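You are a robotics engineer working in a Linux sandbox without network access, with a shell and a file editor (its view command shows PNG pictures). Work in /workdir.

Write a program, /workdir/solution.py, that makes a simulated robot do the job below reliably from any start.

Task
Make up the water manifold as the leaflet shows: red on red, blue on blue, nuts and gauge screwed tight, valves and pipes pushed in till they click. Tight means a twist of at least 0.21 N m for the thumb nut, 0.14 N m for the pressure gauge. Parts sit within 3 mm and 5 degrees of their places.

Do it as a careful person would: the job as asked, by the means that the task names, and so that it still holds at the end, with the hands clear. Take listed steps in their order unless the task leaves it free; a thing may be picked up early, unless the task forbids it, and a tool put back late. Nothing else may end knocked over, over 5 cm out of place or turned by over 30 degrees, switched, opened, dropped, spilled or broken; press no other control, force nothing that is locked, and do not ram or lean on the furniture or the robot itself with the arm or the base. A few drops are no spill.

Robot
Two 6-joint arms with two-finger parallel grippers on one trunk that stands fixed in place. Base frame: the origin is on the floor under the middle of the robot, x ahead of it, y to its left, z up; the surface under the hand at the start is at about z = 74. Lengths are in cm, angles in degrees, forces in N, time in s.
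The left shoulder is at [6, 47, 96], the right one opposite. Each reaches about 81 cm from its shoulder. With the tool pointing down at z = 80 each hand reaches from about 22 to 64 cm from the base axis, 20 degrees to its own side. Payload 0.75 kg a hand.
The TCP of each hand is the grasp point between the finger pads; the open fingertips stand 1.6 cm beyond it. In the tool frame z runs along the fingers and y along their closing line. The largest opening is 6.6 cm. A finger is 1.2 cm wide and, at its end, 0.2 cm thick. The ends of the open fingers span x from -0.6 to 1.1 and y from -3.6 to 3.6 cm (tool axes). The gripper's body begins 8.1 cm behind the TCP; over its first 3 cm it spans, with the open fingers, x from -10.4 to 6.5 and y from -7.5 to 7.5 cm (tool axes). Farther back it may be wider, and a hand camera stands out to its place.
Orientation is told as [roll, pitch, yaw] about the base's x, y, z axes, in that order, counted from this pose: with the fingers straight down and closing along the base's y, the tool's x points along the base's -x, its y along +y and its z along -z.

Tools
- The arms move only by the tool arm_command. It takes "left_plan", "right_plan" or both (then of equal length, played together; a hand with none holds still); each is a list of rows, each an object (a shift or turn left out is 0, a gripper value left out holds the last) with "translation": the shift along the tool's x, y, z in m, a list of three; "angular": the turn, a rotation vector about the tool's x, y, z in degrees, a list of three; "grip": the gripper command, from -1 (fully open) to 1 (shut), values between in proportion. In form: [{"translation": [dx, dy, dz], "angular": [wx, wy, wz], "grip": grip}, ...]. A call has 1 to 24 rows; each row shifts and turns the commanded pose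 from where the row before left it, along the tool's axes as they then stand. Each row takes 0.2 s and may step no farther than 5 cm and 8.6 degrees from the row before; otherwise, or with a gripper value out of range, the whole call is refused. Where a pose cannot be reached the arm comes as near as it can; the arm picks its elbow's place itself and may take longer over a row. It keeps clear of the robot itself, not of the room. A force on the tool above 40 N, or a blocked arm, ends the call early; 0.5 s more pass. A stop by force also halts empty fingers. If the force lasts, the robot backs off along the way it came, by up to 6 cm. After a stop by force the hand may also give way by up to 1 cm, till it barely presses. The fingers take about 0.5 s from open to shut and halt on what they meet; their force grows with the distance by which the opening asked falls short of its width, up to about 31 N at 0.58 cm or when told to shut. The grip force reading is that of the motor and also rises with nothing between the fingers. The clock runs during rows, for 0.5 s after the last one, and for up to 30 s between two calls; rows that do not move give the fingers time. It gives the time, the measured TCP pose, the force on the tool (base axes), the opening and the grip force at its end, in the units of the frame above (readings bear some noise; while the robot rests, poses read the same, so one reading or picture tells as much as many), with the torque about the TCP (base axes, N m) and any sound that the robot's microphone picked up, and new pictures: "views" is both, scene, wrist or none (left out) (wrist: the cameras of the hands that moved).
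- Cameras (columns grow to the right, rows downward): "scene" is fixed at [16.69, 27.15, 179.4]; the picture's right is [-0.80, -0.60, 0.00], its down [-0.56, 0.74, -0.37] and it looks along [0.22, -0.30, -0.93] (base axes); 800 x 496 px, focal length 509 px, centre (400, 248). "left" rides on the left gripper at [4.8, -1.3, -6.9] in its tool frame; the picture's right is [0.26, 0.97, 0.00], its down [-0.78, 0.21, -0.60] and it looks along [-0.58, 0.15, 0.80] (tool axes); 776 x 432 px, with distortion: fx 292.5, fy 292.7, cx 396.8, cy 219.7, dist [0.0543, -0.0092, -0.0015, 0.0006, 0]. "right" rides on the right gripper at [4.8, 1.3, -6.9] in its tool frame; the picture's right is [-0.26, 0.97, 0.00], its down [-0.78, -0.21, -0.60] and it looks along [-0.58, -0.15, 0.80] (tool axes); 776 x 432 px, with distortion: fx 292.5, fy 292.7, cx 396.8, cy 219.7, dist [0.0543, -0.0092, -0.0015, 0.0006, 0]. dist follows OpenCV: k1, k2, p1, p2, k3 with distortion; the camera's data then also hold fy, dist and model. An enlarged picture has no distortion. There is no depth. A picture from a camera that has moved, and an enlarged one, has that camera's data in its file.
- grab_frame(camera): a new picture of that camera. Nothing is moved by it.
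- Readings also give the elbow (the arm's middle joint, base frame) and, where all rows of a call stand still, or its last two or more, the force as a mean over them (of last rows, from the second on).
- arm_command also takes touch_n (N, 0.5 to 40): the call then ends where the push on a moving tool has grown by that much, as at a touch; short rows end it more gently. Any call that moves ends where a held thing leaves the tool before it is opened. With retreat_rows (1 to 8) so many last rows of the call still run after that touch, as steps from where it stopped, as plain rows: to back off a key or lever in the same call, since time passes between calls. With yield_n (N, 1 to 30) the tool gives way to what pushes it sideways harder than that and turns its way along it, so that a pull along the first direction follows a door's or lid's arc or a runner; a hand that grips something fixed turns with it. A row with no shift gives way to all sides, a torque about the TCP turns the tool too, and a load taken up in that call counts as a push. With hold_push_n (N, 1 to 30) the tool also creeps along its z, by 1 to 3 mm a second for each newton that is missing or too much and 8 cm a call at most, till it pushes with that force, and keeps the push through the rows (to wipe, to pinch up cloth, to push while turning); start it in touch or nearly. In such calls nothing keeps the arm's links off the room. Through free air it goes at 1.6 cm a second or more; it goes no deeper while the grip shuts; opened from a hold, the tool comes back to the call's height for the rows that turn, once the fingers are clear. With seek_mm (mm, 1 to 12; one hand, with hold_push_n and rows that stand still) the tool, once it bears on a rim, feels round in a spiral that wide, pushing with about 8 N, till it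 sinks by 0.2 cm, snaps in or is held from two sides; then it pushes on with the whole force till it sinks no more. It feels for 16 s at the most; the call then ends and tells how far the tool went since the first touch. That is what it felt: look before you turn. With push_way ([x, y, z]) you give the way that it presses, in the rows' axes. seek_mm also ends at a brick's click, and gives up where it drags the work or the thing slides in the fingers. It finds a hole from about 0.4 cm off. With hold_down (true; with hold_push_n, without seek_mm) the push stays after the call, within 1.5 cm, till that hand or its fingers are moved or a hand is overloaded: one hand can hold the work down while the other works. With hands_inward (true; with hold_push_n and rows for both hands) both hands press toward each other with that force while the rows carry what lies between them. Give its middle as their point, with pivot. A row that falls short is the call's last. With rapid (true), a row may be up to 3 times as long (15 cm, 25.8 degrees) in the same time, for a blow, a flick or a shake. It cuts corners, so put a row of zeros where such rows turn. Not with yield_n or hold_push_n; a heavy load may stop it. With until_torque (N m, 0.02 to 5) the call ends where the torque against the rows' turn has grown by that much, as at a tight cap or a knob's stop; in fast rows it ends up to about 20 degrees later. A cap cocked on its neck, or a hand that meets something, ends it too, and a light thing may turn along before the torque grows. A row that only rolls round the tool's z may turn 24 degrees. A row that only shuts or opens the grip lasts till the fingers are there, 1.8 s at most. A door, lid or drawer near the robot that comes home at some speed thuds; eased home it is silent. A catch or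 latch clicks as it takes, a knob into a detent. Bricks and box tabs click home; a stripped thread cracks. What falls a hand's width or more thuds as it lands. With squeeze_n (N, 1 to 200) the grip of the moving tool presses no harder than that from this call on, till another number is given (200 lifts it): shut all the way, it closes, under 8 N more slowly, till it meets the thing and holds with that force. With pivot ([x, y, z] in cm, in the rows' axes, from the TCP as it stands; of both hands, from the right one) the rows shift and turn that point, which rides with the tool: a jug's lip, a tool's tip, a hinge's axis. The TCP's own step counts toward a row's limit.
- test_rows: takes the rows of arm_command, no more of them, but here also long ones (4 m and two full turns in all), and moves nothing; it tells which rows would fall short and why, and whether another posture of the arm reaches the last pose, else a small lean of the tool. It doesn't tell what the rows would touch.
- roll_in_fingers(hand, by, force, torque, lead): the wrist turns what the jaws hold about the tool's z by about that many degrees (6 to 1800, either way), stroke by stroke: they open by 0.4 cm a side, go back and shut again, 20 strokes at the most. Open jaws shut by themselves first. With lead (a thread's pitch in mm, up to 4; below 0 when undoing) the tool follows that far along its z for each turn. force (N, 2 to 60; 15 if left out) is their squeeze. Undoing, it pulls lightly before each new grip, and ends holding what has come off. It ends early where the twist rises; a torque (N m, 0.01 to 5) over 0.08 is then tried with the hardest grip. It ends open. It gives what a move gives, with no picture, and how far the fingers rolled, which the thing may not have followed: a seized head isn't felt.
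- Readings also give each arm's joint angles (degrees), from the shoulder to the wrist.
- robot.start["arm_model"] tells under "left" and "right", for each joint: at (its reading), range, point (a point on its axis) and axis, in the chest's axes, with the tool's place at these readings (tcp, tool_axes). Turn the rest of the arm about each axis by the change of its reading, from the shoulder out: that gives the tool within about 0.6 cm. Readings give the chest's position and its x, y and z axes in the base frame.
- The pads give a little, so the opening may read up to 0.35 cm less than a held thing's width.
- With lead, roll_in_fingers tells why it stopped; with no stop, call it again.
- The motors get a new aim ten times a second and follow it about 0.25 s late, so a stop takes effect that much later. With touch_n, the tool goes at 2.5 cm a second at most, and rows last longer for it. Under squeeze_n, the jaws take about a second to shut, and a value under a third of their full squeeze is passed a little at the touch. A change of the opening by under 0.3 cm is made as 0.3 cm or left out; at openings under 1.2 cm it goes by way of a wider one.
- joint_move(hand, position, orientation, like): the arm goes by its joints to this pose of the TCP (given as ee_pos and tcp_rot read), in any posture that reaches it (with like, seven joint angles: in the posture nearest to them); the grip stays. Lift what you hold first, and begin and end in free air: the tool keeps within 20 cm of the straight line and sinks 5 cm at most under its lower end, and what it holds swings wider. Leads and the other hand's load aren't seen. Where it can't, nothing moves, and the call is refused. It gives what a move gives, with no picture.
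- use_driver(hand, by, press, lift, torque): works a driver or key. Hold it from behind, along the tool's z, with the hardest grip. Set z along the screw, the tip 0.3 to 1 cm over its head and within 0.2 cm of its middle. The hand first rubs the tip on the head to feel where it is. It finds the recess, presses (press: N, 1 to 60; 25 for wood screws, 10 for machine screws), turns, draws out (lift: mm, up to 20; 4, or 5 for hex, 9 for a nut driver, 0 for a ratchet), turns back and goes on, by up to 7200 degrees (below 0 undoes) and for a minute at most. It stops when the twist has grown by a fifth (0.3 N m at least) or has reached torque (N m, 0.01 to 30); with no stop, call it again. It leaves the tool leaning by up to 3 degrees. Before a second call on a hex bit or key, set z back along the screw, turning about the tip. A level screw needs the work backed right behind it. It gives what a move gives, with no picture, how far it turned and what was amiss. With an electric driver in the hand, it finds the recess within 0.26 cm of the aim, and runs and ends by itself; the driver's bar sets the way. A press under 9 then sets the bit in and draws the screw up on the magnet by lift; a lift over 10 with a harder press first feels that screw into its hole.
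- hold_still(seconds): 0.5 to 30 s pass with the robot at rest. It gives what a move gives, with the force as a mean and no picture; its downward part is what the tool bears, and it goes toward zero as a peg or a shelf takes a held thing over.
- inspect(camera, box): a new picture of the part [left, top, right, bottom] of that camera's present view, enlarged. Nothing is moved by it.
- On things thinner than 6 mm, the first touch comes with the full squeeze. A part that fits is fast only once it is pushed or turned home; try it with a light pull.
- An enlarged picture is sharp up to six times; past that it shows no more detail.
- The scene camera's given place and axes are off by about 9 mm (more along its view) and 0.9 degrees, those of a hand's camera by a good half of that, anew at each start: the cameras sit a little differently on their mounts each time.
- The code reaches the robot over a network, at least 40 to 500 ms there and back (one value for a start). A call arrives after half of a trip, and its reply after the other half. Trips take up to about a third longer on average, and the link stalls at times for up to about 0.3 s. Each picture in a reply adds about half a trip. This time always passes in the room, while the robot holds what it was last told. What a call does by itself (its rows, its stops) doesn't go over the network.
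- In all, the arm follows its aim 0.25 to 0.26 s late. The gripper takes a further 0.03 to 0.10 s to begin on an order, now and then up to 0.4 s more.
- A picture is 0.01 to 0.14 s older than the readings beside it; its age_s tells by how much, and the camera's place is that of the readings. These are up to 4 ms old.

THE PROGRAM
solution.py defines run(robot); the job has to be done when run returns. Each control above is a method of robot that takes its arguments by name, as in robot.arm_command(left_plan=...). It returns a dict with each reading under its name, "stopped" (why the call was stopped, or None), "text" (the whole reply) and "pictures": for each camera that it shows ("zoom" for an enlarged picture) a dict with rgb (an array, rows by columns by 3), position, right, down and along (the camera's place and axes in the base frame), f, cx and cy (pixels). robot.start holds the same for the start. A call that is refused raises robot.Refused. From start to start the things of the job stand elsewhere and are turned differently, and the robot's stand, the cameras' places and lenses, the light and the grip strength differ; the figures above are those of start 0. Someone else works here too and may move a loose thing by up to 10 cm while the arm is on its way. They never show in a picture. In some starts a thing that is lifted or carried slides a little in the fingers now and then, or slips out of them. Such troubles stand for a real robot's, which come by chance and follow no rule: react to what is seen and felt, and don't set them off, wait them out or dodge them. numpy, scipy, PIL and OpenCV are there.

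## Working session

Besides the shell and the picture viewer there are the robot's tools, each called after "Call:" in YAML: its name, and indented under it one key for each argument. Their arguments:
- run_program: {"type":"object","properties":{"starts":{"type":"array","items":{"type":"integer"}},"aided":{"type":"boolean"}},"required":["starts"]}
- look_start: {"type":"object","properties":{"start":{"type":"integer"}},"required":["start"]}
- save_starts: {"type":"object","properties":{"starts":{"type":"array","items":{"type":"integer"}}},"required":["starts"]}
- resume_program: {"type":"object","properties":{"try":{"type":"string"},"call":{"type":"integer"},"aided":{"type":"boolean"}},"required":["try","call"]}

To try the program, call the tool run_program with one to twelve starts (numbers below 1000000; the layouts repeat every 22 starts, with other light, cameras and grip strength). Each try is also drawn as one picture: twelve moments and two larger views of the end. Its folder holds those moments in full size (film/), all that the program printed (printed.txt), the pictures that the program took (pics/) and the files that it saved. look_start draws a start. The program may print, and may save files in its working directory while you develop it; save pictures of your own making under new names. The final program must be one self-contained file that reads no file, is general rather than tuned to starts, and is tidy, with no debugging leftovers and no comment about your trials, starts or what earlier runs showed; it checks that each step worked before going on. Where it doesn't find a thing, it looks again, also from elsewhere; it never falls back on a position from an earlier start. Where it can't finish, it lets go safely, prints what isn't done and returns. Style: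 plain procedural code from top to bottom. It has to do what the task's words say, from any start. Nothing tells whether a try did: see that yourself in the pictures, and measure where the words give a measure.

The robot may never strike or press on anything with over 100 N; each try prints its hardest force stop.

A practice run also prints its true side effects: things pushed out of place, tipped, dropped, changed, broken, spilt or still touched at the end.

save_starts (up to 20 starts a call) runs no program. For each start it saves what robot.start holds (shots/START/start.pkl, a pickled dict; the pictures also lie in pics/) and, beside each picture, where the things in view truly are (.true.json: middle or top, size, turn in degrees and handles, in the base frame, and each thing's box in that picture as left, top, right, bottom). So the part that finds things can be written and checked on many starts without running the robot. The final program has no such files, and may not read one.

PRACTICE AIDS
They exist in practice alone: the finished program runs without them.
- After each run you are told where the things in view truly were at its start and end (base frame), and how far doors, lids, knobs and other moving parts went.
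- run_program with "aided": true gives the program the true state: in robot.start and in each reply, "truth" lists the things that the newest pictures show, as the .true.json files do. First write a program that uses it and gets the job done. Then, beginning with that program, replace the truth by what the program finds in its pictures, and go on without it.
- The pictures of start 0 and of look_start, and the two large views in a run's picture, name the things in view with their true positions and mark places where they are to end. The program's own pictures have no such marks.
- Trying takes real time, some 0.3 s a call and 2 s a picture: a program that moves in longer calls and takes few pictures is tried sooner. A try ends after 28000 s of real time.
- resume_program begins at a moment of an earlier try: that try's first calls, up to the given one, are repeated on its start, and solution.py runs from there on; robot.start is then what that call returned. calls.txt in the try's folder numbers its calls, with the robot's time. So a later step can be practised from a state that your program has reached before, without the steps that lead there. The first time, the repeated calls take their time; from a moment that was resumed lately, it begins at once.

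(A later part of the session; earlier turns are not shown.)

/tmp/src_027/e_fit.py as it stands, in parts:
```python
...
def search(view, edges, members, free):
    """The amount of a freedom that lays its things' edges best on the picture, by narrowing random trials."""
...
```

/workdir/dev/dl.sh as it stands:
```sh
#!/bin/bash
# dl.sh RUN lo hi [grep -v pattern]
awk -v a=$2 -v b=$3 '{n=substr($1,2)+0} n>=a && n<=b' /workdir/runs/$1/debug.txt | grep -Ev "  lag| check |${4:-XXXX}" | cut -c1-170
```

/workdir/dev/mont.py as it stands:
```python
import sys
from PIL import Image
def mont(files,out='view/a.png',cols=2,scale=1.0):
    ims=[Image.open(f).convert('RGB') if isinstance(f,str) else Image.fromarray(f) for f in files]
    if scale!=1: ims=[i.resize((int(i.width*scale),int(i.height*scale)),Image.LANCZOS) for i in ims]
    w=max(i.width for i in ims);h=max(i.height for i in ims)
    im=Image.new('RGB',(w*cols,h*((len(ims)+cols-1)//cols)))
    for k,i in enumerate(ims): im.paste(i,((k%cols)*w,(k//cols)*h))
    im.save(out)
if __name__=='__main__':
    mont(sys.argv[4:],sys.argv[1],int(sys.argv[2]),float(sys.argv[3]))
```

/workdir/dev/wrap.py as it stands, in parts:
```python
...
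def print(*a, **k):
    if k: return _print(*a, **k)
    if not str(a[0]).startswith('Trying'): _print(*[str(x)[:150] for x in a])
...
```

Call:
run_program:
  starts: [33,35,37,41,45,50,46,47,48,49,51,53]
  aided: true

```text
start 33: the program ran to its end; ended at 2051 s after 990 calls; force stops 0; side effects: none; picture: runs/027_start33/film.png
truly, at the start (base frame, cm): manifold backboard middle [49.6, -4.4, 78.3], turned -93.0 degrees; hot header middle [47.7, 37.1, 79.4], turned -4.0 degrees; clamp bar middle [53.9, 25.1, 77.0], turned -4.0 degrees; cold header middle [47.2, -44.0, 79.4], turned 0.0 degrees; clamp bar middle [54.2, -32.5, 77.0], turned 0.0 degrees; shutoff valve middle [32.5, 14.5, 75.1], turned 98.0 degrees; branch pipe middle [34.3, 28.0, 79.3], turned -94.0 degrees; shutoff valve middle [39.8, 20.6, 78.2], turned -94.0 degrees; branch pipe middle [40.8, 27.5, 79.3], turned -94.0 degrees; shutoff valve middle [46.2, 20.1, 78.2], turned -94.0 degrees; branch pipe middle [47.3, 27.1, 79.3], turned -94.0 degrees; thumb nut middle [60.4, 27.2, 77.2], turned -94.0 degrees; shutoff valve middle [33.9, -27.0, 78.2], turned -90.0 degrees; branch pipe middle [34.5, -34.0, 79.3], turned -90.0 degrees; shutoff valve middle [40.4, -27.0, 78.2], turned -90.0 degrees; branch pipe middle [41.0, -34.0, 79.3], turned -90.0 degrees
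truly, at the end (base frame, cm): manifold backboard middle [37.0, -3.4, 78.3], turned -82.0 degrees; hot header middle [31.7, -4.9, 79.0], turned -82.0 degrees; clamp bar middle [35.1, 9.2, 80.8], turned -81.0 degrees; cold header middle [42.5, -3.2, 79.0], turned -82.0 degrees; clamp bar middle [38.9, -16.0, 80.8], turned 99.0 degrees; shutoff valve middle [32.2, -12.9, 83.8], turned -83.0 degrees; branch pipe middle [31.2, -1.4, 90.5], turned -6.0 degrees; shutoff valve middle [30.5, -1.5, 83.8], turned -81.0 degrees; branch pipe middle [32.0, -7.1, 90.5], turned -96.0 degrees; shutoff valve middle [31.4, -7.2, 83.8], turned -83.0 degrees; branch pipe middle [32.8, -12.8, 90.5], turned -173.0 degrees; thumb nut middle [35.1, 9.3, 82.2], turned 25.0 degrees; shutoff valve middle [43.1, -11.2, 83.8], turned -81.0 degrees; branch pipe middle [42.0, 0.4, 90.5], turned 55.0 degrees; shutoff valve middle [42.2, -5.5, 83.8], turned -82.0 degrees; branch pipe middle [42.8, -5.4, 90.5], turned 67.0 degrees
The manifold is made up.
cpu 232 1 setbacks: #752 the red valve is not where it was

start 35: the program ran to its end; ended at 2028 s after 1040 calls; force stops 1, the hardest at 40 N; side effects: none; picture: runs/027_start35/film.png
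truly, at the start (base frame, cm): manifold backboard middle [51.5, -5.2, 78.3], turned 8.0 degrees; hot header middle [50.4, 43.2, 79.4], turned -1.0 degrees; clamp bar middle [57.2, 31.6, 77.0], turned -1.0 degrees; cold header middle [52.7, -40.7, 79.4], turned 1.0 degrees; clamp bar middle [59.4, -29.0, 77.0], turned 1.0 degrees; shutoff valve middle [39.2, 19.5, 75.1], turned 68.0 degrees; branch pipe middle [37.5, 33.5, 79.3], turned -91.0 degrees; shutoff valve middle [49.7, 18.9, 77.8], turned 130.0 degrees; branch pipe middle [44.0, 33.3, 79.3], turned -91.0 degrees; shutoff valve middle [49.8, 26.2, 78.2], turned -91.0 degrees; branch pipe middle [50.5, 33.2, 79.3], turned -91.0 degrees; thumb nut middle [63.5, 34.0, 77.2], turned -91.0 degrees; shutoff valve middle [39.0, -24.0, 78.2], turned -89.0 degrees; branch pipe middle [39.8, -31.0, 79.3], turned -89.0 degrees; shutoff valve middle [45.5, -23.8, 78.2], turned -89.0 degrees; branch pipe middle [46.3, -30.8, 79.3], turned -89.0 degrees
truly, at the end (base frame, cm): manifold backboard middle [39.2, 1.3, 78.3], turned -99.0 degrees; hot header middle [33.8, 1.5, 79.0], turned -99.0 degrees; clamp bar middle [41.4, 13.9, 80.8], turned -100.0 degrees; cold header middle [44.6, -0.4, 79.0], turned -99.0 degrees; clamp bar middle [37.3, -11.3, 80.8], turned 80.0 degrees; shutoff valve middle [32.8, -0.6, 83.8], turned -97.0 degrees; branch pipe middle [32.3, -6.4, 90.5], turned 64.0 degrees; shutoff valve middle [31.8, -6.3, 83.8], turned -100.0 degrees; branch pipe middle [33.4, -0.7, 90.5], turned -4.0 degrees; shutoff valve middle [33.8, 5.1, 83.8], turned -99.0 degrees; branch pipe middle [34.3, 5.1, 90.5], turned -11.0 degrees; thumb nut middle [41.3, 13.9, 82.2], turned -164.0 degrees; shutoff valve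 middle [44.6, 3.3, 83.8], turned -100.0 degrees; branch pipe middle [43.4, -8.2, 90.5], turned -130.0 degrees; shutoff valve middle [43.7, -2.4, 83.8], turned -99.0 degrees; branch pipe middle [44.3, -2.5, 90.5], turned -53.0 degrees
The manifold is made up.
cpu 257 1 setbacks: #257 the bar slipped out of the fingers

start 37: the program ran to its end; ended at 2486 s after 1294 calls; force stops 1, the hardest at 40 N; side effects: none; picture: runs/027_start37/film.png
truly, at the start (base frame, cm): manifold backboard middle [51.3, 9.8, 78.3], turned 85.0 degrees; hot header middle [51.3, 50.4, 79.4], turned -3.0 degrees; clamp bar middle [57.8, 38.6, 77.0], turned -3.0 degrees; cold header middle [52.2, -29.0, 79.4], turned 0.0 degrees; clamp bar middle [59.2, -17.5, 77.0], turned 0.0 degrees; shutoff valve middle [37.2, 34.0, 78.2], turned -93.0 degrees; branch pipe middle [38.2, 41.0, 79.3], turned -93.0 degrees; shutoff valve middle [43.7, 33.7, 78.2], turned -93.0 degrees; branch pipe middle [44.7, 40.7, 79.3], turned -93.0 degrees; shutoff valve middle [50.2, 33.4, 78.2], turned -93.0 degrees; branch pipe middle [51.1, 40.4, 79.3], turned -93.0 degrees; thumb nut middle [64.2, 40.8, 77.2], turned -93.0 degrees; shutoff valve middle [36.0, -7.6, 77.8], turned -64.0 degrees; branch pipe middle [39.5, -19.0, 79.3], turned -90.0 degrees; shutoff valve middle [45.4, -12.0, 78.2], turned -90.0 degrees; branch pipe middle [46.0, -19.0, 79.3], turned -90.0 degrees
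truly, at the end (base frame, cm): manifold backboard middle [41.0, 10.4, 78.3], turned 79.0 degrees; hot header middle [46.5, 10.1, 79.0], turned 79.0 degrees; clamp bar middle [43.4, 22.9, 80.8], turned -101.0 degrees; cold header middle [35.7, 12.1, 79.0], turned 79.0 degrees; clamp bar middle [38.6, -2.1, 80.8], turned -101.0 degrees; shutoff valve middle [46.4, 6.4, 83.8], turned 79.0 degrees; branch pipe middle [45.8, 6.6, 90.5], turned 79.0 degrees; shutoff valve middle [47.5, 12.2, 83.8], turned 81.0 degrees; branch pipe middle [46.9, 12.3, 90.5], turned 6.0 degrees; shutoff valve middle [48.6, 17.9, 83.8], turned 81.0 degrees; branch pipe middle [48.0, 18.0, 90.5], turned -10.0 degrees; thumb nut middle [43.3, 23.0, 82.2], turned -15.0 degrees; shutoff valve middle [36.7, 14.2, 83.8], turned 77.0 degrees; branch pipe middle [35.0, 8.6, 90.5], turned 51.0 degrees; shutoff valve middle [35.6, 8.5, 83.8], turned 78.0 degrees; branch pipe middle [37.2, 19.8, 90.5], turned -145.0 degrees
The manifold is made up.
cpu 336 4 setbacks: #45 the blue valve slipped out of the fingers; #861 the blue valve slipped out of the fingers; #1053 the blue pipe is not seen in the hand; #1115 the blue pipe is not seen in the hand

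start 41: the program ran to its end; ended at 2600 s after 1327 calls; force stops 0; side effects: none; picture: runs/027_start41/film.png
truly, at the start (base frame, cm): manifold backboard middle [55.4, -0.4, 78.3], turned -175.0 degrees; hot header middle [55.8, 48.4, 79.4], turned 7.0 degrees; clamp bar middle [64.2, 37.8, 77.0], turned 7.0 degrees; cold header middle [54.8, -33.6, 79.4], turned -1.0 degrees; clamp bar middle [62.0, -22.2, 77.0], turned -1.0 degrees; shutoff valve middle [45.3, 24.4, 77.8], turned -53.0 degrees; shutoff valve middle [51.2, 30.7, 78.2], turned -83.0 degrees; branch pipe middle [50.9, 37.7, 79.3], turned -83.0 degrees; shutoff valve middle [66.3, 24.1, 75.1], turned 91.0 degrees; branch pipe middle [57.3, 38.5, 79.3], turned -83.0 degrees; thumb nut middle [70.1, 41.1, 77.2], turned -83.0 degrees; shutoff valve middle [41.7, -16.5, 78.2], turned -91.0 degrees; branch pipe middle [42.2, -23.5, 79.3], turned -91.0 degrees; shutoff valve middle [48.2, -16.5, 78.2], turned -91.0 degrees; branch pipe middle [48.7, -23.5, 79.3], turned -91.0 degrees; shutoff valve middle [54.7, -16.6, 78.2], turned -91.0 degrees
truly, at the end (base frame, cm): manifold backboard middle [43.1, 4.2, 78.3], turned 87.0 degrees; hot header middle [48.6, 4.5, 79.0], turned 87.0 degrees; clamp bar middle [43.8, 17.0, 80.8], turned -93.0 degrees; cold header middle [37.6, 5.2, 79.0], turned 87.0 degrees; clamp bar middle [42.4, -8.6, 80.8], turned -93.0 degrees; shutoff valve middle [49.7, 12.5, 83.8], turned 88.0 degrees; branch pipe middle [48.4, 1.0, 90.5], turned 128.0 degrees; shutoff valve middle [49.0, 0.9, 83.8], turned 89.0 degrees; branch pipe middle [48.8, 6.7, 90.5], turned -136.0 degrees; shutoff valve middle [49.4, 6.7, 83.8], turned 88.0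 degrees; branch pipe middle [49.1, 12.5, 90.5], turned -77.0 degrees; thumb nut middle [43.8, 16.9, 82.2], turned -173.0 degrees; shutoff valve middle [38.4, 7.4, 83.8], turned 89.0 degrees; branch pipe middle [37.7, 7.4, 90.5], turned 178.0 degrees; shutoff valve middle [38.0, 1.6, 83.8], turned 88.0 degrees; branch pipe middle [37.4, 1.7, 90.5], turned -15.0 degrees
The manifold is made up.
cpu 309 4 setbacks: #747 the red valve slipped out of the fingers; #900 the blue valve is not home; #1166 the blue pipe is not seen in the hand; #1215 the blue pipe did not go in

start 45: the program ran to its end; ended at 2925 s after 1644 calls; force stops 3, the hardest at 40 N; side effects: none; picture: runs/027_start45/film.png
truly, at the start (base frame, cm): manifold backboard middle [43.9, 8.6, 78.3], turned 0.0 degrees; hot header middle [47.8, 46.5, 79.4], turned -1.0 degrees; clamp bar middle [54.7, 34.9, 77.0], turned -1.0 degrees; cold header middle [47.2, -34.0, 79.4], turned 0.0 degrees; clamp bar middle [54.2, -22.5, 77.0], turned 0.0 degrees; shutoff valve middle [34.3, 29.6, 78.2], turned -91.0 degrees; branch pipe middle [35.0, 36.6, 79.3], turned -91.0 degrees; shutoff valve middle [50.2, 24.2, 75.2], turned 75.0 degrees; branch pipe middle [41.5, 36.5, 79.3], turned -91.0 degrees; shutoff valve middle [34.9, 24.2, 75.1], turned 95.0 degrees; branch pipe middle [48.0, 36.5, 79.3], turned -91.0 degrees; thumb nut middle [61.0, 37.3, 77.2], turned -91.0 degrees; shutoff valve middle [41.3, -10.1, 75.1], turned 73.0 degrees; branch pipe middle [34.5, -24.0, 79.3], turned -90.0 degrees; shutoff valve middle [30.7, -11.8, 75.2], turned -100.0 degrees; branch pipe middle [41.0, -24.0, 79.3], turned -90.0 degrees
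truly, at the end (base frame, cm): manifold backboard middle [35.8, 6.4, 78.3], turned -96.0 degrees; hot header middle [30.3, 6.2, 79.0], turned -96.0 degrees; clamp bar middle [37.2, 19.1, 80.8], turned -95.0 degrees; cold header middle [41.2, 5.1, 79.0], turned -96.0 degrees; clamp bar middle [34.6, -6.3, 80.8], turned 85.0 degrees; shutoff valve middle [29.5, 4.0, 83.8], turned -94.0 degrees; branch pipe middle [29.5, -1.7, 90.5], turned -7.0 degrees; shutoff valve middle [28.9, -1.7, 83.8], turned -97.0 degrees; branch pipe middle [30.1, 3.9, 90.5], turned 168.0 degrees; shutoff valve middle [30.1, 9.8, 83.8], turned -94.0 degrees; branch pipe middle [30.7, 9.8, 90.5], turned 177.0 degrees; thumb nut middle [37.1, 19.1, 82.2], turned -139.0 degrees; shutoff valve middle [41.0, 8.8, 83.8], turned -96.0 degrees; branch pipe middle [40.9, 3.0, 90.5], turned 55.0 degrees; shutoff valve middle [39.8, -2.7, 83.8], turned -98.0 degrees; branch pipe middle [40.4, -2.8, 90.5], turned -66.0 degrees
The manifold is made up.
cpu 452 9 setbacks: #412 the board gets no nearer to its place; #663 the bar is not where it was; #716 the nut is not where it was; #736 the nut is not where it was; #756 the nut is not where it was

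start 50: the program ran to its end; ended at 3104 s after 1272 calls; force stops 3, the hardest at 40 N; side effects: mf red valve0 on the floor; mf red valve2 on the floor; picture: runs/027_start50/film.png
truly, at the start (base frame, cm): manifold backboard middle [50.0, 8.2, 78.3], turned -163.0 degrees; hot header middle [52.3, 52.9, 79.4], turned 0.0 degrees; clamp bar middle [59.4, 41.4, 77.0], turned 0.0 degrees; cold header middle [50.8, -30.9, 79.4], turned -1.0 degrees; clamp bar middle [58.0, -19.6, 77.0], turned -1.0 degrees; shutoff valve middle [56.7, 28.0, 75.1], turned -91.0 degrees; branch pipe middle [39.7, 42.8, 79.3], turned -90.0 degrees; shutoff valve middle [40.7, 28.6, 75.1], turned 122.0 degrees; branch pipe middle [46.2, 42.9, 79.3], turned -90.0 degrees; shutoff valve middle [52.1, 35.9, 78.2], turned -90.0 degrees; branch pipe middle [52.7, 42.9, 79.3], turned -90.0 degrees; thumb nut middle [65.7, 44.0, 77.2], turned -90.0 degrees; shutoff valve middle [37.9, -13.6, 78.2], turned -91.0 degrees; branch pipe middle [38.3, -20.6, 79.3], turned -91.0 degrees; shutoff valve middle [44.4, -13.8, 78.2], turned -91.0 degrees; branch pipe middle [44.8, -20.8, 79.3], turned -91.0 degrees
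truly, at the end (base frame, cm): manifold backboard middle [39.7, 8.6, 78.3], turned -102.0 degrees; hot header middle [35.3, 15.3, 78.8], turned -99.0 degrees; clamp bar middle [42.5, 21.1, 80.5], turned 78.0 degrees; cold header middle [45.0, 6.8, 79.0], turned -102.0 degrees; clamp bar middle [37.0, -3.8, 80.3], turned -102.0 degrees; shutoff valve middle [19.9, -15.1, 1.2], turned 131.0 degrees; branch pipe middle [39.6, 42.6, 79.3], turned -99.0 degrees; branch pipe middle [46.1, 42.7, 79.3], turned -90.0 degrees; branch pipe middle [52.6, 42.8, 79.3], turned -89.0 degrees; thumb nut middle [42.5, 21.1, 82.4], turned -141.0 degrees; shutoff valve middle [45.2, 10.4, 83.8], turned -102.0 degrees; branch pipe middle [38.3, -20.6, 79.3], turned -91.0 degrees; shutoff valve middle [44.0, 4.8, 83.8], turned -102.0 degrees; branch pipe middle [44.8, -20.8, 79.3], turned -91.0 degrees; shutoff valve middle [42.7, -0.9, 83.8], turned -103.0 degrees; branch pipe middle [51.3, -21.0, 79.3], turned -91.0 degrees
Not done: red valve, red valve, red valve, red pipe, red pipe, red pipe, blue pipe, blue pipe, blue pipe
cpu 1107 9 setbacks: #886 the red valve is not where it was; #982 the red valve is not where it was; #1068 the red valve is not where it was; #1097 the red valve is not where it was; #1141 no red valve is found

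start 46: the program ran to its end; ended at 1851 s after 981 calls; force stops 0; side effects: none; picture: runs/027_start46/film.png
truly, at the start (base frame, cm): manifold backboard middle [51.4, 1.3, 78.3], turned -95.0 degrees; hot header middle [46.0, 42.8, 79.4], turned -1.0 degrees; clamp bar middle [52.8, 31.2, 77.0], turned -1.0 degrees; cold header middle [46.8, -39.4, 79.4], turned -2.0 degrees; clamp bar middle [54.1, -28.2, 77.0], turned -2.0 degrees; shutoff valve middle [32.5, 26.0, 78.2], turned -91.0 degrees; branch pipe middle [33.1, 33.0, 79.3], turned -91.0 degrees; shutoff valve middle [32.9, 19.5, 75.1], turned 71.0 degrees; branch pipe middle [39.6, 32.9, 79.3], turned -91.0 degrees; shutoff valve middle [45.5, 25.8, 78.2], turned -91.0 degrees; branch pipe middle [46.1, 32.8, 79.3], turned -91.0 degrees; thumb nut middle [59.2, 33.7, 77.2], turned -91.0 degrees; shutoff valve middle [34.0, -22.0, 78.2], turned -92.0 degrees; branch pipe middle [34.4, -29.0, 79.3], turned -92.0 degrees; shutoff valve middle [40.5, -22.2, 78.2], turned -92.0 degrees; branch pipe middle [40.9, -29.2, 79.3], turned -92.0 degrees
truly, at the end (base frame, cm): manifold backboard middle [36.8, 1.7, 78.3], turned -106.0 degrees; hot header middle [31.3, 2.5, 79.0], turned -106.0 degrees; clamp bar middle [40.3, 14.0, 80.8], turned -105.0 degrees; cold header middle [41.9, -0.4, 79.0], turned -106.0 degrees; clamp bar middle [33.3, -10.6, 80.8], turned -106.0 degrees; shutoff valve middle [30.2, 0.6, 83.8], turned -105.0 degrees; branch pipe middle [29.2, -5.2, 90.5], turned -26.0 degrees; shutoff valve middle [28.6, -5.0, 83.8], turned -106.0 degrees; branch pipe middle [30.7, 0.5, 90.5], turned -13.0 degrees; shutoff valve middle [31.8, 6.1, 83.8], turned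 -106.0 degrees; branch pipe middle [32.3, 5.9, 90.5], turned 165.0 degrees; thumb nut middle [40.3, 14.0, 82.2], turned 139.0 degrees; shutoff valve middle [42.3, 3.2, 83.8], turned -106.0 degrees; branch pipe middle [39.8, -8.0, 90.5], turned 71.0 degrees; shutoff valve middle [39.2, -7.9, 83.8], turned -108.0 degrees; branch pipe middle [41.3, -2.5, 90.5], turned 162.0 degrees
The manifold is made up.
cpu 223 1 setbacks: #259 the nut is not where it was

start 47: the program ran to its end; ended at 1208 s after 619 calls; force stops 0; side effects: none; picture: runs/027_start47/film.png
truly, at the start (base frame, cm): manifold backboard middle [48.6, 15.4, 78.3], turned -91.0 degrees; hot header middle [46.4, 55.8, 79.4], turned -4.0 degrees; clamp bar middle [52.6, 43.8, 77.0], turned -4.0 degrees; cold header middle [45.1, -25.6, 79.4], turned -3.0 degrees; clamp bar middle [52.8, -14.5, 77.0], turned -3.0 degrees; shutoff valve middle [31.9, 39.8, 78.2], turned -94.0 degrees; branch pipe middle [33.0, 46.7, 79.3], turned -94.0 degrees; shutoff valve middle [38.4, 39.3, 78.2], turned -94.0 degrees; branch pipe middle [39.5, 46.2, 79.3], turned -94.0 degrees; shutoff valve middle [44.9, 38.8, 78.2], turned -94.0 degrees; branch pipe middle [46.0, 45.8, 79.3], turned -94.0 degrees; thumb nut middle [59.0, 45.8, 77.2], turned -94.0 degrees; shutoff valve middle [32.8, -7.8, 78.2], turned -93.0 degrees; branch pipe middle [33.0, -14.9, 79.3], turned -93.0 degrees; shutoff valve middle [39.3, -8.2, 78.2], turned -93.0 degrees; branch pipe middle [39.5, -15.2, 79.3], turned -93.0 degrees
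truly, at the end (base frame, cm): manifold backboard middle [33.8, 13.6, 78.3], turned -95.0 degrees; hot header middle [28.2, 13.3, 79.0], turned -95.0 degrees; clamp bar middle [35.0, 26.4, 80.8], turned 85.0 degrees; cold header middle [39.2, 12.4, 79.0], turned -95.0 degrees; clamp bar middle [32.6, 0.9, 80.8], turned -95.0 degrees; shutoff valve middle [31.9, 39.8, 78.2], turned -94.0 degrees; branch pipe middle [33.0, 46.7, 79.3], turned -94.0 degrees; shutoff valve middle [38.4, 39.3, 78.2], turned -94.0 degrees; branch pipe middle [39.5, 46.2, 79.3], turned -94.0 degrees; shutoff valve middle [44.9, 38.8, 78.2], turned -94.0 degrees; branch pipe middle [46.0, 45.8, 79.3], turned -94.0 degrees; thumb nut middle [34.9, 26.3, 82.2], turned -178.0 degrees; shutoff valve middle [32.8, -7.8, 78.2], turned -93.0 degrees; branch pipe middle [33.0, -14.9, 79.3], turned -93.0 degrees; shutoff valve middle [39.3, -8.2, 78.2], turned -93.0 degrees; branch pipe middle [39.5, -15.2, 79.3], turned -93.0 degrees
Not done: gauge, red valve, red valve, red valve, blue valve, blue valve, blue valve, red pipe, red pipe, red pipe, blue pipe, blue pipe, blue pipe
cpu 273 10 setbacks: #259 the bar slipped out of the fingers; #535 no way to carry the gauge was found; #549 no way to carry the gauge was found; #559 no way to carry the gauge was found; #569 no way to carry the gauge was found

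start 48: the program ran to its end; ended at 65 s after 92 calls; force stops 0; side effects: none; picture: runs/027_start48/film.png
truly, at the start (base frame, cm): manifold backboard middle [44.8, 17.7, 78.3], turned 12.0 degrees; hot header middle [46.9, 56.3, 79.4], turned -4.0 degrees; clamp bar middle [53.1, 44.3, 77.0], turned -4.0 degrees; cold header middle [47.2, -24.0, 79.4], turned 0.0 degrees; clamp bar middle [54.2, -12.5, 77.0], turned 0.0 degrees; shutoff valve middle [32.4, 40.3, 78.2], turned -94.0 degrees; branch pipe middle [33.5, 47.2, 79.3], turned -94.0 degrees; shutoff valve middle [38.9, 39.8, 78.2], turned -94.0 degrees; branch pipe middle [40.0, 46.7, 79.3], turned -94.0 degrees; shutoff valve middle [45.4, 39.3, 78.2], turned -94.0 degrees; branch pipe middle [46.5, 46.3, 79.3], turned -94.0 degrees; thumb nut middle [59.5, 46.3, 77.2], turned -94.0 degrees; shutoff valve middle [31.2, 0.3, 76.4], turned 10.0 degrees; branch pipe middle [34.5, -14.0, 79.3], turned -90.0 degrees; shutoff valve middle [40.4, -7.0, 78.2], turned -90.0 degrees; branch pipe middle [41.0, -14.0, 79.3], turned -90.0 degrees
truly, at the end (base frame, cm): manifold backboard middle [44.8, 17.7, 78.3], turned 12.0 degrees; hot header middle [46.9, 56.3, 79.4], turned -4.0 degrees; clamp bar middle [53.1, 44.3, 77.0], turned -4.0 degrees; cold header middle [47.2, -24.0, 79.4], turned 0.0 degrees; clamp bar middle [54.2, -12.5, 77.0], turned 0.0 degrees; branch pipe middle [33.5, 47.2, 79.3], turned -94.0 degrees; shutoff valve middle [38.9, 39.8, 78.2], turned -94.0 degrees; branch pipe middle [40.0, 46.7, 79.3], turned -94.0 degrees; shutoff valve middle [45.4, 39.3, 78.2], turned -94.0 degrees; branch pipe middle [46.5, 46.3, 79.3], turned -94.0 degrees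; thumb nut middle [59.5, 46.3, 77.2], turned -94.0 degrees; shutoff valve middle [31.2, 0.3, 76.4], turned 10.0 degrees; shutoff valve middle [46.9, -7.0, 78.2], turned -90.0 degrees; thumb nut middle [60.5, -15.0, 77.2], turned -90.0 degrees; pressure gauge middle [66.8, -15.2, 76.1], turned -161.0 degrees; hot parts board middle [46.1, 47.8, 75.2], turned -94.0 degrees
Not done: red header, blue header, bar, bar, nut, nut, gauge, red valve, red valve, red valve, blue valve, blue valve, blue valve, red pipe, red pipe,
cpu 53 9 setbacks: #12 the trays are not seen; #22 the trays are not seen; #32 the trays are not seen; #42 the trays are not seen; #52 the trays are not seen

start 49: the program ran to its end; ended at 724 s after 397 calls; force stops 2, the hardest at 40 N; side effects: none; picture: runs/027_start49/film.png
truly, at the start (base frame, cm): manifold backboard middle [49.7, -2.4, 78.3], turned -84.0 degrees; hot header middle [46.8, 38.0, 79.4], turned -1.0 degrees; clamp bar middle [53.7, 26.4, 77.0], turned -1.0 degrees; cold header middle [46.2, -45.1, 79.4], turned -2.0 degrees; clamp bar middle [53.5, -33.9, 77.0], turned -2.0 degrees; shutoff valve middle [33.3, 21.1, 78.2], turned -91.0 degrees; branch pipe middle [34.0, 28.1, 79.3], turned -91.0 degrees; shutoff valve middle [39.8, 21.1, 78.2], turned -91.0 degrees; branch pipe middle [40.5, 28.1, 79.3], turned -91.0 degrees; shutoff valve middle [31.0, 12.7, 75.1], turned -111.0 degrees; branch pipe middle [47.0, 28.0, 79.3], turned -91.0 degrees; thumb nut middle [60.0, 28.9, 77.2], turned -91.0 degrees; shutoff valve middle [33.4, -27.7, 78.2], turned -92.0 degrees; branch pipe middle [33.8, -34.8, 79.3], turned -92.0 degrees; shutoff valve middle [39.9, -27.9, 78.2], turned -92.0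 degrees; branch pipe middle [40.3, -35.0, 79.3], turned -92.0 degrees
truly, at the end (base frame, cm): manifold backboard middle [35.2, -1.2, 78.3], turned -103.0 degrees; hot header middle [29.7, -0.7, 79.0], turned -103.0 degrees; clamp bar middle [38.1, 11.3, 80.8], turned 76.0 degrees; cold header middle [40.4, -3.1, 79.0], turned -103.0 degrees; clamp bar middle [53.5, -33.9, 77.0], turned -2.0 degrees; shutoff valve middle [33.3, 21.1, 78.2], turned -91.0 degrees; branch pipe middle [34.0, 28.1, 79.3], turned -91.0 degrees; shutoff valve middle [39.8, 21.1, 78.2], turned -91.0 degrees; branch pipe middle [40.5, 28.1, 79.3], turned -91.0 degrees; shutoff valve middle [46.4, 21.0, 78.2], turned -89.0 degrees; branch pipe middle [47.0, 28.0, 79.3], turned -91.0 degrees; thumb nut middle [60.0, 28.9, 77.2], turned -91.0 degrees; shutoff valve middle [33.4, -27.7, 78.2], turned -92.0 degrees; branch pipe middle [33.8, -34.8, 79.3], turned -92.0 degrees; shutoff valve middle [39.9, -27.9, 78.2], turned -92.0 degrees; branch pipe middle [40.3, -35.0, 79.3], turned -92.0 degrees
Not done: bar, nut, nut, gauge, red valve, red valve, red valve, blue valve, blue valve, blue valve, red pipe, red pipe, red pipe, blue pipe, blue pip
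cpu 225 9 setbacks: #303 the bar is not where it was; #327 no way to carry the bar was found; #337 no way to carry the bar was found; #347 no way to carry the bar was found; #357 no way to carry the bar was found

start 51: the program ran to its end; ended at 3384 s after 1914 calls; force stops 37, the hardest at 48 N; side effects: none; picture: runs/027_start51/film.png
truly, at the start (base frame, cm): manifold backboard middle [47.7, -1.4, 78.3], turned -91.0 degrees; hot header middle [47.7, 43.8, 79.4], turned 5.0 degrees; clamp bar middle [55.6, 33.0, 77.0], turned 5.0 degrees; cold header middle [45.1, -40.6, 79.4], turned 0.0 degrees; clamp bar middle [52.0, -29.0, 77.0], turned 0.0 degrees; shutoff valve middle [35.9, 25.8, 78.2], turned -85.0 degrees; branch pipe middle [35.9, 32.8, 79.3], turned -85.0 degrees; shutoff valve middle [42.3, 26.3, 78.2], turned -85.0 degrees; branch pipe middle [42.4, 33.4, 79.3], turned -85.0 degrees; shutoff valve middle [48.8, 26.9, 78.2], turned -85.0 degrees; branch pipe middle [48.8, 33.9, 79.3], turned -85.0 degrees; thumb nut middle [61.7, 36.0, 77.2], turned -85.0 degrees; shutoff valve middle [31.7, -23.7, 78.2], turned -90.0 degrees; branch pipe middle [32.3, -30.7, 79.3], turned -90.0 degrees; shutoff valve middle [38.2, -23.6, 78.2], turned -90.0 degrees; branch pipe middle [38.8, -30.6, 79.3], turned -90.0 degrees
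truly, at the end (base frame, cm): manifold backboard middle [35.5, 0.6, 78.3], turned -104.0 degrees; hot header middle [30.0, 1.3, 79.0], turned -104.0 degrees; clamp bar middle [38.6, 13.1, 80.8], turned 76.0 degrees; cold header middle [40.6, -1.3, 79.0], turned -104.0 degrees; clamp bar middle [32.5, -11.8, 80.8], turned 76.0 degrees; shutoff valve middle [27.5, -6.4, 83.8], turned -103.0 degrees; branch pipe middle [35.9, 32.8, 79.3], turned -85.0 degrees; shutoff valve middle [28.9, -0.7, 83.8], turned -106.0 degrees; branch pipe middle [42.4, 33.4, 79.3], turned -85.0 degrees; shutoff valve middle [30.3, 5.0, 83.8], turned -104.0 degrees; branch pipe middle [48.8, 33.9, 79.3], turned -85.0 degrees; thumb nut middle [38.6, 13.0, 82.2], turned -39.0 degrees; shutoff valve middle [38.1, -9.0, 83.8], turned -104.0 degrees; branch pipe middle [32.3, -30.7, 79.3], turned -90.0 degrees; shutoff valve middle [39.5, -3.3, 83.8], turned -105.0 degrees; branch pipe middle [38.8, -30.6, 79.3], turned -90.0 degrees
Not done: blue valve, red pipe, red pipe, red pipe, blue pipe, blue pipe, blue pipe
cpu 435 24 setbacks: #591 the blue valve slipped out of the fingers; #654 the blue valve is not home; #712 the blue valve is not home; #782 the blue valve is not seen in the hand; #835 the blue valve is not home

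start 53: the program ran to its end; ended at 1778 s after 852 calls; force stops 0; side effects: none; picture: runs/027_start53/film.png
truly, at the start (base frame, cm): manifold backboard middle [47.9, 4.3, 78.3], turned -89.0 degrees; hot header middle [48.7, 47.8, 79.4], turned -1.0 degrees; clamp bar middle [55.4, 36.2, 77.0], turned -1.0 degrees; cold header middle [44.6, -34.7, 79.4], turned 0.0 degrees; clamp bar middle [51.7, -23.2, 77.0], turned 0.0 degrees; shutoff valve middle [32.7, 21.9, 75.1], turned -93.0 degrees; branch pipe middle [35.8, 38.1, 79.3], turned -91.0 degrees; shutoff valve middle [41.5, 31.0, 78.2], turned -91.0 degrees; branch pipe middle [42.2, 38.0, 79.3], turned -91.0 degrees; shutoff valve middle [48.0, 30.8, 78.2], turned -91.0 degrees; branch pipe middle [48.7, 37.8, 79.3], turned -91.0 degrees; thumb nut middle [61.8, 38.5, 77.2], turned -91.0 degrees; shutoff valve middle [31.4, -17.6, 78.2], turned -90.0 degrees; branch pipe middle [32.0, -24.6, 79.3], turned -90.0 degrees; shutoff valve middle [32.2, -8.1, 75.1], turned -81.0 degrees; branch pipe middle [38.5, -24.6, 79.3], turned -90.0 degrees
truly, at the end (base frame, cm): manifold backboard middle [36.6, 5.9, 78.3], turned -95.0 degrees; hot header middle [31.0, 5.6, 79.0], turned -95.0 degrees; clamp bar middle [37.6, 18.7, 80.8], turned 85.0 degrees; cold header middle [42.0, 4.7, 79.0], turned -95.0 degrees; clamp bar middle [35.4, -6.9, 80.8], turned -95.0 degrees; shutoff valve middle [35.2, 31.6, 78.2], turned -134.0 degrees; branch pipe middle [35.8, 38.1, 79.3], turned -91.0 degrees; shutoff valve middle [41.5, 31.0, 78.2], turned -91.0 degrees; branch pipe middle [42.2, 38.0, 79.3], turned -91.0 degrees; shutoff valve middle [48.0, 30.8, 78.2], turned -91.0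 degrees; branch pipe middle [48.7, 37.8, 79.3], turned -91.0 degrees; thumb nut middle [37.7, 18.6, 82.2], turned -48.0 degrees; shutoff valve middle [31.4, -17.6, 78.2], turned -90.0 degrees; branch pipe middle [32.0, -24.6, 79.3], turned -90.0 degrees; shutoff valve middle [39.2, -17.6, 78.2], turned 92.0 degrees; branch pipe middle [38.5, -24.6, 79.3], turned -90.0 degrees
Not done: gauge, red valve, red valve, red valve, blue valve, blue valve, blue valve, red pipe, red pipe, red pipe, blue pipe, blue pipe, blue pipe
cpu 300 12 setbacks: #246 the bar slipped out of the fingers; #276 the fingers missed the bar; #296 the bar is not where it was; #663 the board is not where it was; #775 the gauge is not where it was
```

```bash
cd /workdir && for r in 47 49 53; do echo "== $r"; grep "SETBACK\|stopped" runs/027_start$r/debug.txt | cut -c1-110 | awk '{k=$0; sub(/^#[0-9]+ [0-9]+s/,"",k); if(k!=p)print; p=k}' | head -9; done; echo; grep trial runs/027_start48/debug.txt | head -8 | cut -c1-130
```

```text
== 47
#259 498s == arm_command stopped: stopped in row 6 (left hand): the held thing left the tool; the commanded po
#259 498s == SETBACK the bar slipped out of the fingers
#439 870s == arm_command stopped: stopped in row 22 (left hand): the torque grew by the amount asked; the comm
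#529 1071s == arm_command stopped: stopped in row 23 (left hand): the torque grew by the amount asked; the com
#535 1077s == SETBACK no way to carry the gauge was found
== 49
#144 351s == arm_command stopped: stopped in row 7 (right hand): the force on the tool passed its limit at 40 
#165 381s == arm_command stopped: stopped in row 4 (right hand): the force on the tool passed its limit at 40 
#303 599s == SETBACK the bar is not where it was
#327 661s == SETBACK no way to carry the bar was found
== 53
#246 537s == arm_command stopped: stopped in row 5 (right hand): the held thing left the tool; the commanded p
#246 537s == SETBACK the bar slipped out of the fingers
#276 587s == SETBACK the fingers missed the bar
#296 625s == SETBACK the bar is not where it was
#480 1028s == arm_command stopped: stopped in row 7 (right hand): the torque grew by the amount asked; the com
#596 1338s == arm_command stopped: stopped in row 21 (left hand): the torque grew by the amount asked; the com
#663 1458s == SETBACK the board is not where it was
#775 1655s == SETBACK the gauge is not where it was
#792 1674s == SETBACK no way to carry the gauge was found

#12 6s trial red tray False None -50.82 315.37 0.03 [72.16 52.28 74.  ] [0. 0. 1.]
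#22 6s trial red tray False None -53.26 317.14 0.03 [72.14 52.19 74.  ] [0. 0. 1.]
#32 6s trial red tray False None -49.32 315.05 0.03 [72.08 52.1  74.  ] [0. 0. 1.]
#42 6s trial red tray False None -51.69 316.54 0.03 [72.16 52.27 74.  ] [0. 0. 1.]
#52 6s trial red tray False None -51.39 317.03 0.03 [72.17 52.15 74.  ] [0. 0. 1.]
#62 6s trial red tray False None -45.93 314.61 0.03 [72.08 52.03 74.  ] [0. 0. 1.]
#72 6s trial red tray False None -41.07 313.48 0.03 [72.05 52.06 74.  ] [0. 0. 1.]
#82 6s trial red tray False None -53.07 317.17 0.03 [72.14 52.2  74.  ] [0. 0. 1.]
```

View /workdir/runs/027_start48/pics/004_scene.png

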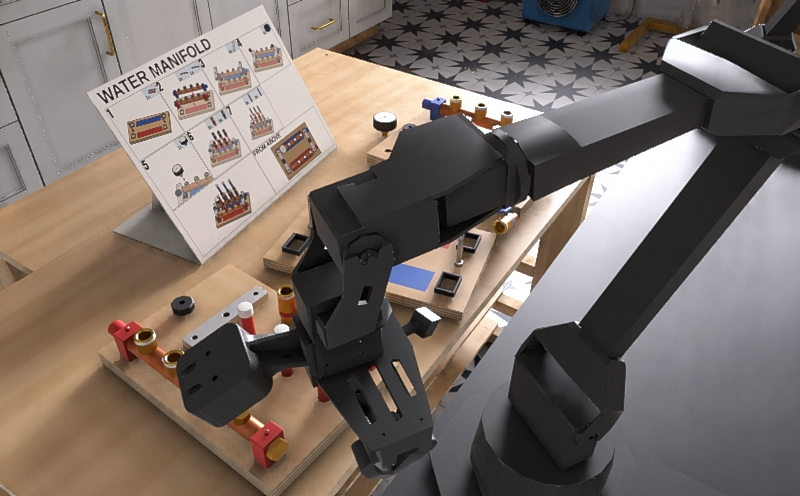

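Call:
save_starts:
  starts: [110,111,112,113,114,115,116,117,118,119,120,121,122,123,124,125,126,127,128,129]

```text
shots/110: start.pkl, pics/000_scene.true.json, pics/000_right.true.json, pics/000_left.true.json
shots/111: start.pkl, pics/000_scene.true.json, pics/000_right.true.json, pics/000_left.true.json
shots/112: start.pkl, pics/000_scene.true.json, pics/000_right.true.json, pics/000_left.true.json
shots/113: start.pkl, pics/000_scene.true.json, pics/000_right.true.json, pics/000_left.true.json
shots/114: start.pkl, pics/000_scene.true.json, pics/000_right.true.json, pics/000_left.true.json
shots/115: start.pkl, pics/000_scene.true.json, pics/000_right.true.json, pics/000_left.true.json
shots/116: start.pkl, pics/000_scene.true.json, pics/000_right.true.json, pics/000_left.true.json
shots/117: start.pkl, pics/000_scene.true.json, pics/000_right.true.json, pics/000_left.true.json
shots/118: start.pkl, pics/000_scene.true.json, pics/000_right.true.json, pics/000_left.true.json
shots/119: start.pkl, pics/000_scene.true.json, pics/000_right.true.json, pics/000_left.true.json
shots/120: start.pkl, pics/000_scene.true.json, pics/000_right.true.json, pics/000_left.true.json
shots/121: start.pkl, pics/000_scene.true.json, pics/000_right.true.json, pics/000_left.true.json
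shots/122: start.pkl, pics/000_scene.true.json, pics/000_right.true.json, pics/000_left.true.json
shots/123: start.pkl, pics/000_scene.true.json, pics/000_right.true.json, pics/000_left.true.json
shots/124: start.pkl, pics/000_scene.true.json, pics/000_right.true.json, pics/000_left.true.json
shots/125: start.pkl, pics/000_scene.true.json, pics/000_right.true.json, pics/000_left.true.json
shots/126: start.pkl, pics/000_scene.true.json, pics/000_right.true.json, pics/000_left.true.json
shots/127: start.pkl, pics/000_scene.true.json, pics/000_right.true.json, pics/000_left.true.json
shots/128: start.pkl, pics/000_scene.true.json, pics/000_right.true.json, pics/000_left.true.json
shots/129: start.pkl, pics/000_scene.true.json, pics/000_right.true.json, pics/000_left.true.json
```

Call:
save_starts:
  starts: [220,221,222,223,224,225,226,227,228,229,230,231,232,233,234,235,236,237,238,239]

```text
shots/220: start.pkl, pics/000_scene.true.json, pics/000_right.true.json, pics/000_left.true.json
shots/221: start.pkl, pics/000_scene.true.json, pics/000_right.true.json, pics/000_left.true.json
shots/222: start.pkl, pics/000_scene.true.json, pics/000_right.true.json, pics/000_left.true.json
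shots/223: start.pkl, pics/000_scene.true.json, pics/000_right.true.json, pics/000_left.true.json
shots/224: start.pkl, pics/000_scene.true.json, pics/000_right.true.json, pics/000_left.true.json
shots/225: start.pkl, pics/000_scene.true.json, pics/000_right.true.json, pics/000_left.true.json
shots/226: start.pkl, pics/000_scene.true.json, pics/000_right.true.json, pics/000_left.true.json
shots/227: start.pkl, pics/000_scene.true.json, pics/000_right.true.json, pics/000_left.true.json
shots/228: start.pkl, pics/000_scene.true.json, pics/000_right.true.json, pics/000_left.true.json
shots/229: start.pkl, pics/000_scene.true.json, pics/000_right.true.json, pics/000_left.true.json
shots/230: start.pkl, pics/000_scene.true.json, pics/000_right.true.json, pics/000_left.true.json
shots/231: start.pkl, pics/000_scene.true.json, pics/000_right.true.json, pics/000_left.true.json
shots/232: start.pkl, pics/000_scene.true.json, pics/000_right.true.json, pics/000_left.true.json
shots/233: start.pkl, pics/000_scene.true.json, pics/000_right.true.json, pics/000_left.true.json
shots/234: start.pkl, pics/000_scene.true.json, pics/000_right.true.json, pics/000_left.true.json
shots/235: start.pkl, pics/000_scene.true.json, pics/000_right.true.json, pics/000_left.true.json
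shots/236: start.pkl, pics/000_scene.true.json, pics/000_right.true.json, pics/000_left.true.json
shots/237: start.pkl, pics/000_scene.true.json, pics/000_right.true.json, pics/000_left.true.json
shots/238: start.pkl, pics/000_scene.true.json, pics/000_right.true.json, pics/000_left.true.json
shots/239: start.pkl, pics/000_scene.true.json, pics/000_right.true.json, pics/000_left.true.json
```

```bash
cd /workdir && cat > dev/cams.py <<'EOF'
import json,glob,numpy as np,re
R={}
for f in glob.glob('shots/*/pics/000_scene.json')+glob.glob('runs/*/pics/000_scene.json'):
    j=json.load(open(f)); n=int(re.search(r'(\d+)/pics',f)[1]); R[n]=(j['position'],np.degrees(np.arcsin(-j['along'][2])),j['f'])
print(len(R))
print(' | '.join('%d: %.0f,%.0f,%.0f d%.0f'%(n,*p,d) for n,(p,d,f) in sorted(R.items(),key=lambda kv:kv[1][0][2])))
EOF
python3 dev/cams.py
```

```text
78
49: 29,75,142 d40 | 48: -1,86,142 d38 | 233: 19,72,148 d44 | 4: 31,-47,162 d53 | 220: 18,48,169 d58 | 1: 26,38,176 d71 | 45: 31,39,176 d71 | 111: 31,36,177 d73 | 221: -1,-74,177 d48 | 222: 22,32,178 d71 | 236: 23,37,178 d71 | 115: 27,31,178 d72 | 41: 38,-29,179 d70 | 2: 22,29,179 d72 | 112: 25,31,179 d72 | 226: 23,36,179 d73 | 234: 19,26,179 d70 | 46: 25,30,179 d73 | 0: 17,27,179 d68 | 5: 23,26,180 d73 | 110: 3,6,180 d67 | 238: 28,28,180 d74 | 36: 24,25,180 d72 | 11: 14,14,181 d71 | 230: 24,21,181 d74 | 35: 34,31,181 d73 | 10: 19,15,181 d76 | 16: 32,33,181 d76 | 51: 12,25,181 d69 | 33: 28,24,181 d74 | 40: 35,27,182 d77 | 121: 18,15,182 d73 | 18: 29,23,182 d78 | 47: 23,35,182 d77 | 120: 20,12,182 d78 | 125: 17,26,182 d70 | 3: 20,28,183 d75 | 114: 21,38,183 d73 | 39: 19,29,183 d73 | 225: 18,7,183 d74 | 8: 12,29,183 d69 | 235: 21,28,183 d72 | 128: 31,18,183 d78 | 124: 21,2,183 d78 | 228: 20,35,183 d71 | 123: 25,7,183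 d78 | 126: 27,18,183 d82 | 117: 24,27,184 d74 | 127: 21,27,184 d75 | 227: 19,22,184 d73 | 7: 26,27,184 d75 | 239: 30,19,184 d77 | 17: 26,29,184 d77 | 231: 24,5,184 d78 | 224: 25,2,185 d80 | 13: 31,9,185 d79 | 232: 21,22,185 d73 | 122: 18,17,185 d72 | 229: 26,21,185 d78 | 129: 35,0,185 d84 | 34: 28,24,186 d78 | 53: 27,15,186 d78 | 12: 26,15,187 d79 | 14: 6,68,196 d56 | 223: -40,120,196 d40 | 15: 18,17,200 d76 | 38: 10,46,210 d69 | 116: 24,56,210 d70 | 6: 22,50,212 d72 | 19: 11,37,213 d69 | 44: 0,25,213 d69 | 237: 8,43,214 d71 | 118: 1,38,215 d68 | 113: 6,5,216 d76 | 119: -1,18,216 d70 | 9: 9,30,217 d73 | 50: 9,26,231 d76 | 37: 7,30,232 d74
```

```bash
cd /workdir && python3 dev/mont.py view/a.png 3 0.6 runs/027_start48/pics/000_scene.png runs/027_start49/pics/004_scene.png $(ls runs/027_start49/pics/*_scene.png | sed -n 4p) shots/233/pics/000_scene.png shots/221/pics/000_scene.png shots/223/pics/000_scene.png; dev/dl.sh 027_start49 296 330 | grep "trial\|focus\|route\|SETB\|survey\|check bar" | cut -c1-130
```

```text
#298 588s   focus board 542 0.90 [ 0.07 -0.04  0.    0.   -0.    0.27]
#298 588s   focus bar 127 0.82 [ 0.01 -0.01  0.1   0.08  0.11 -0.5 ]
#298 588s == route bar left 14.85 [51.01 57.38 74.01] lean 40.51
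#302 598s   focus bar 137 0.00 [-0.17  0.35 -0.    0.   -0.   -0.76]
#303 599s   focus bar 131 0.00 [-1.76  0.46  0.    0.   -0.   -1.17]
#303 599s == SETBACK the bar is not where it was
#317 609s trial bar False None 62.85 87.63 0.36 [ 80.6  -62.05  75.82] [ 0.99 -0.08 -0.12]
#317 609s trial bar False None 62.40 86.59 0.36 [ 81.39 -61.88  75.92] [ 0.98 -0.08 -0.2 ]
#317 609s trial bar False None 62.79 87.51 0.36 [ 80.9  -63.11  75.73] [0.99 0.08 0.12]
#317 609s trial bar False None 63.12 87.57 0.35 [ 81.61 -63.06  75.71] [0.99 0.08 0.15]
#317 609s trial bar False None 59.84 92.82 0.19 [ 79.91 -72.87  76.79] [ 0.96  0.27 -0.06]
#317 609s trial bar False None 60.18 93.19 0.18 [ 80.15 -74.22  76.69] [ 0.96 -0.27  0.02]
#317 609s trial bar False None 62.85 87.63 0.36 [ 80.6  -62.05  75.82] [ 0.99 -0.08 -0.12]
#317 609s trial bar False None 62.40 86.59 0.36 [ 81.39 -61.88  75.92] [ 0.98 -0.08 -0.2 ]
#317 609s trial bar False None 62.79 87.51 0.36 [ 80.9  -63.11  75.73] [0.99 0.08 0.12]
#317 609s trial bar False None 63.12 87.57 0.35 [ 81.61 -63.06  75.71] [0.99 0.08 0.15]
#317 609s trial bar False None 59.84 92.82 0.19 [ 79.91 -72.87  76.79] [ 0.96  0.27 -0.06]
#317 609s trial bar False None 60.18 93.19 0.18 [ 80.15 -74.22  76.69] [ 0.96 -0.27  0.02]
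#317 609s == survey; lost ['bar']
#322 636s trial bar False None 20.98 37.54 0.34 [24.42 14.57 74.01] [0. 0. 1.]
#322 636s trial bar False None 20.44 37.25 0.32 [24.42 14.54 74.01] [0. 0. 1.]
#322 636s trial bar False None 19.52 34.85 0.13 [21.77 29.82 74.01] [0. 0. 1.]
#322 636s trial bar False None 18.67 34.63 0.14 [22.18 31.77 74.01] [0. 0. 1.]
#322 636s trial bar False None 19.06 34.55 0.11 [22.17 31.71 74.01] [0. 0. 1.]
#322 636s trial bar False None 17.31 34.51 0.10 [22.39 31.82 74.01] [0. 0. 1.]
#324 644s trial bar False None 22.52 32.77 0.35 [24.88  8.98 74.01] [0. 0. 1.]
#324 644s trial bar False None 22.44 32.87 0.36 [24.88  8.95 74.01] [0. 0. 1.]
#324 644s trial bar False None 22.80 34.18 0.08 [20.87  9.16 74.01] [0. 0. 1.]
#324 644s trial bar False None 23.41 34.21 0.07 [20.82  9.06 74.01] [0. 0. 1.]
#324 644s trial bar False None 22.49 34.17 0.07 [20.93  9.2  74.01] [0. 0. 1.]
#324 644s trial bar False None 22.54 34.18 0.07 [20.94  9.18 74.01] [0. 0. 1.]
#326 653s trial bar True None 6.49 11.07 0.49 [24.65 47.   75.35] [ 1.    0.02 -0.  ]
#327 661s == SETBACK no way to carry the bar was found
```

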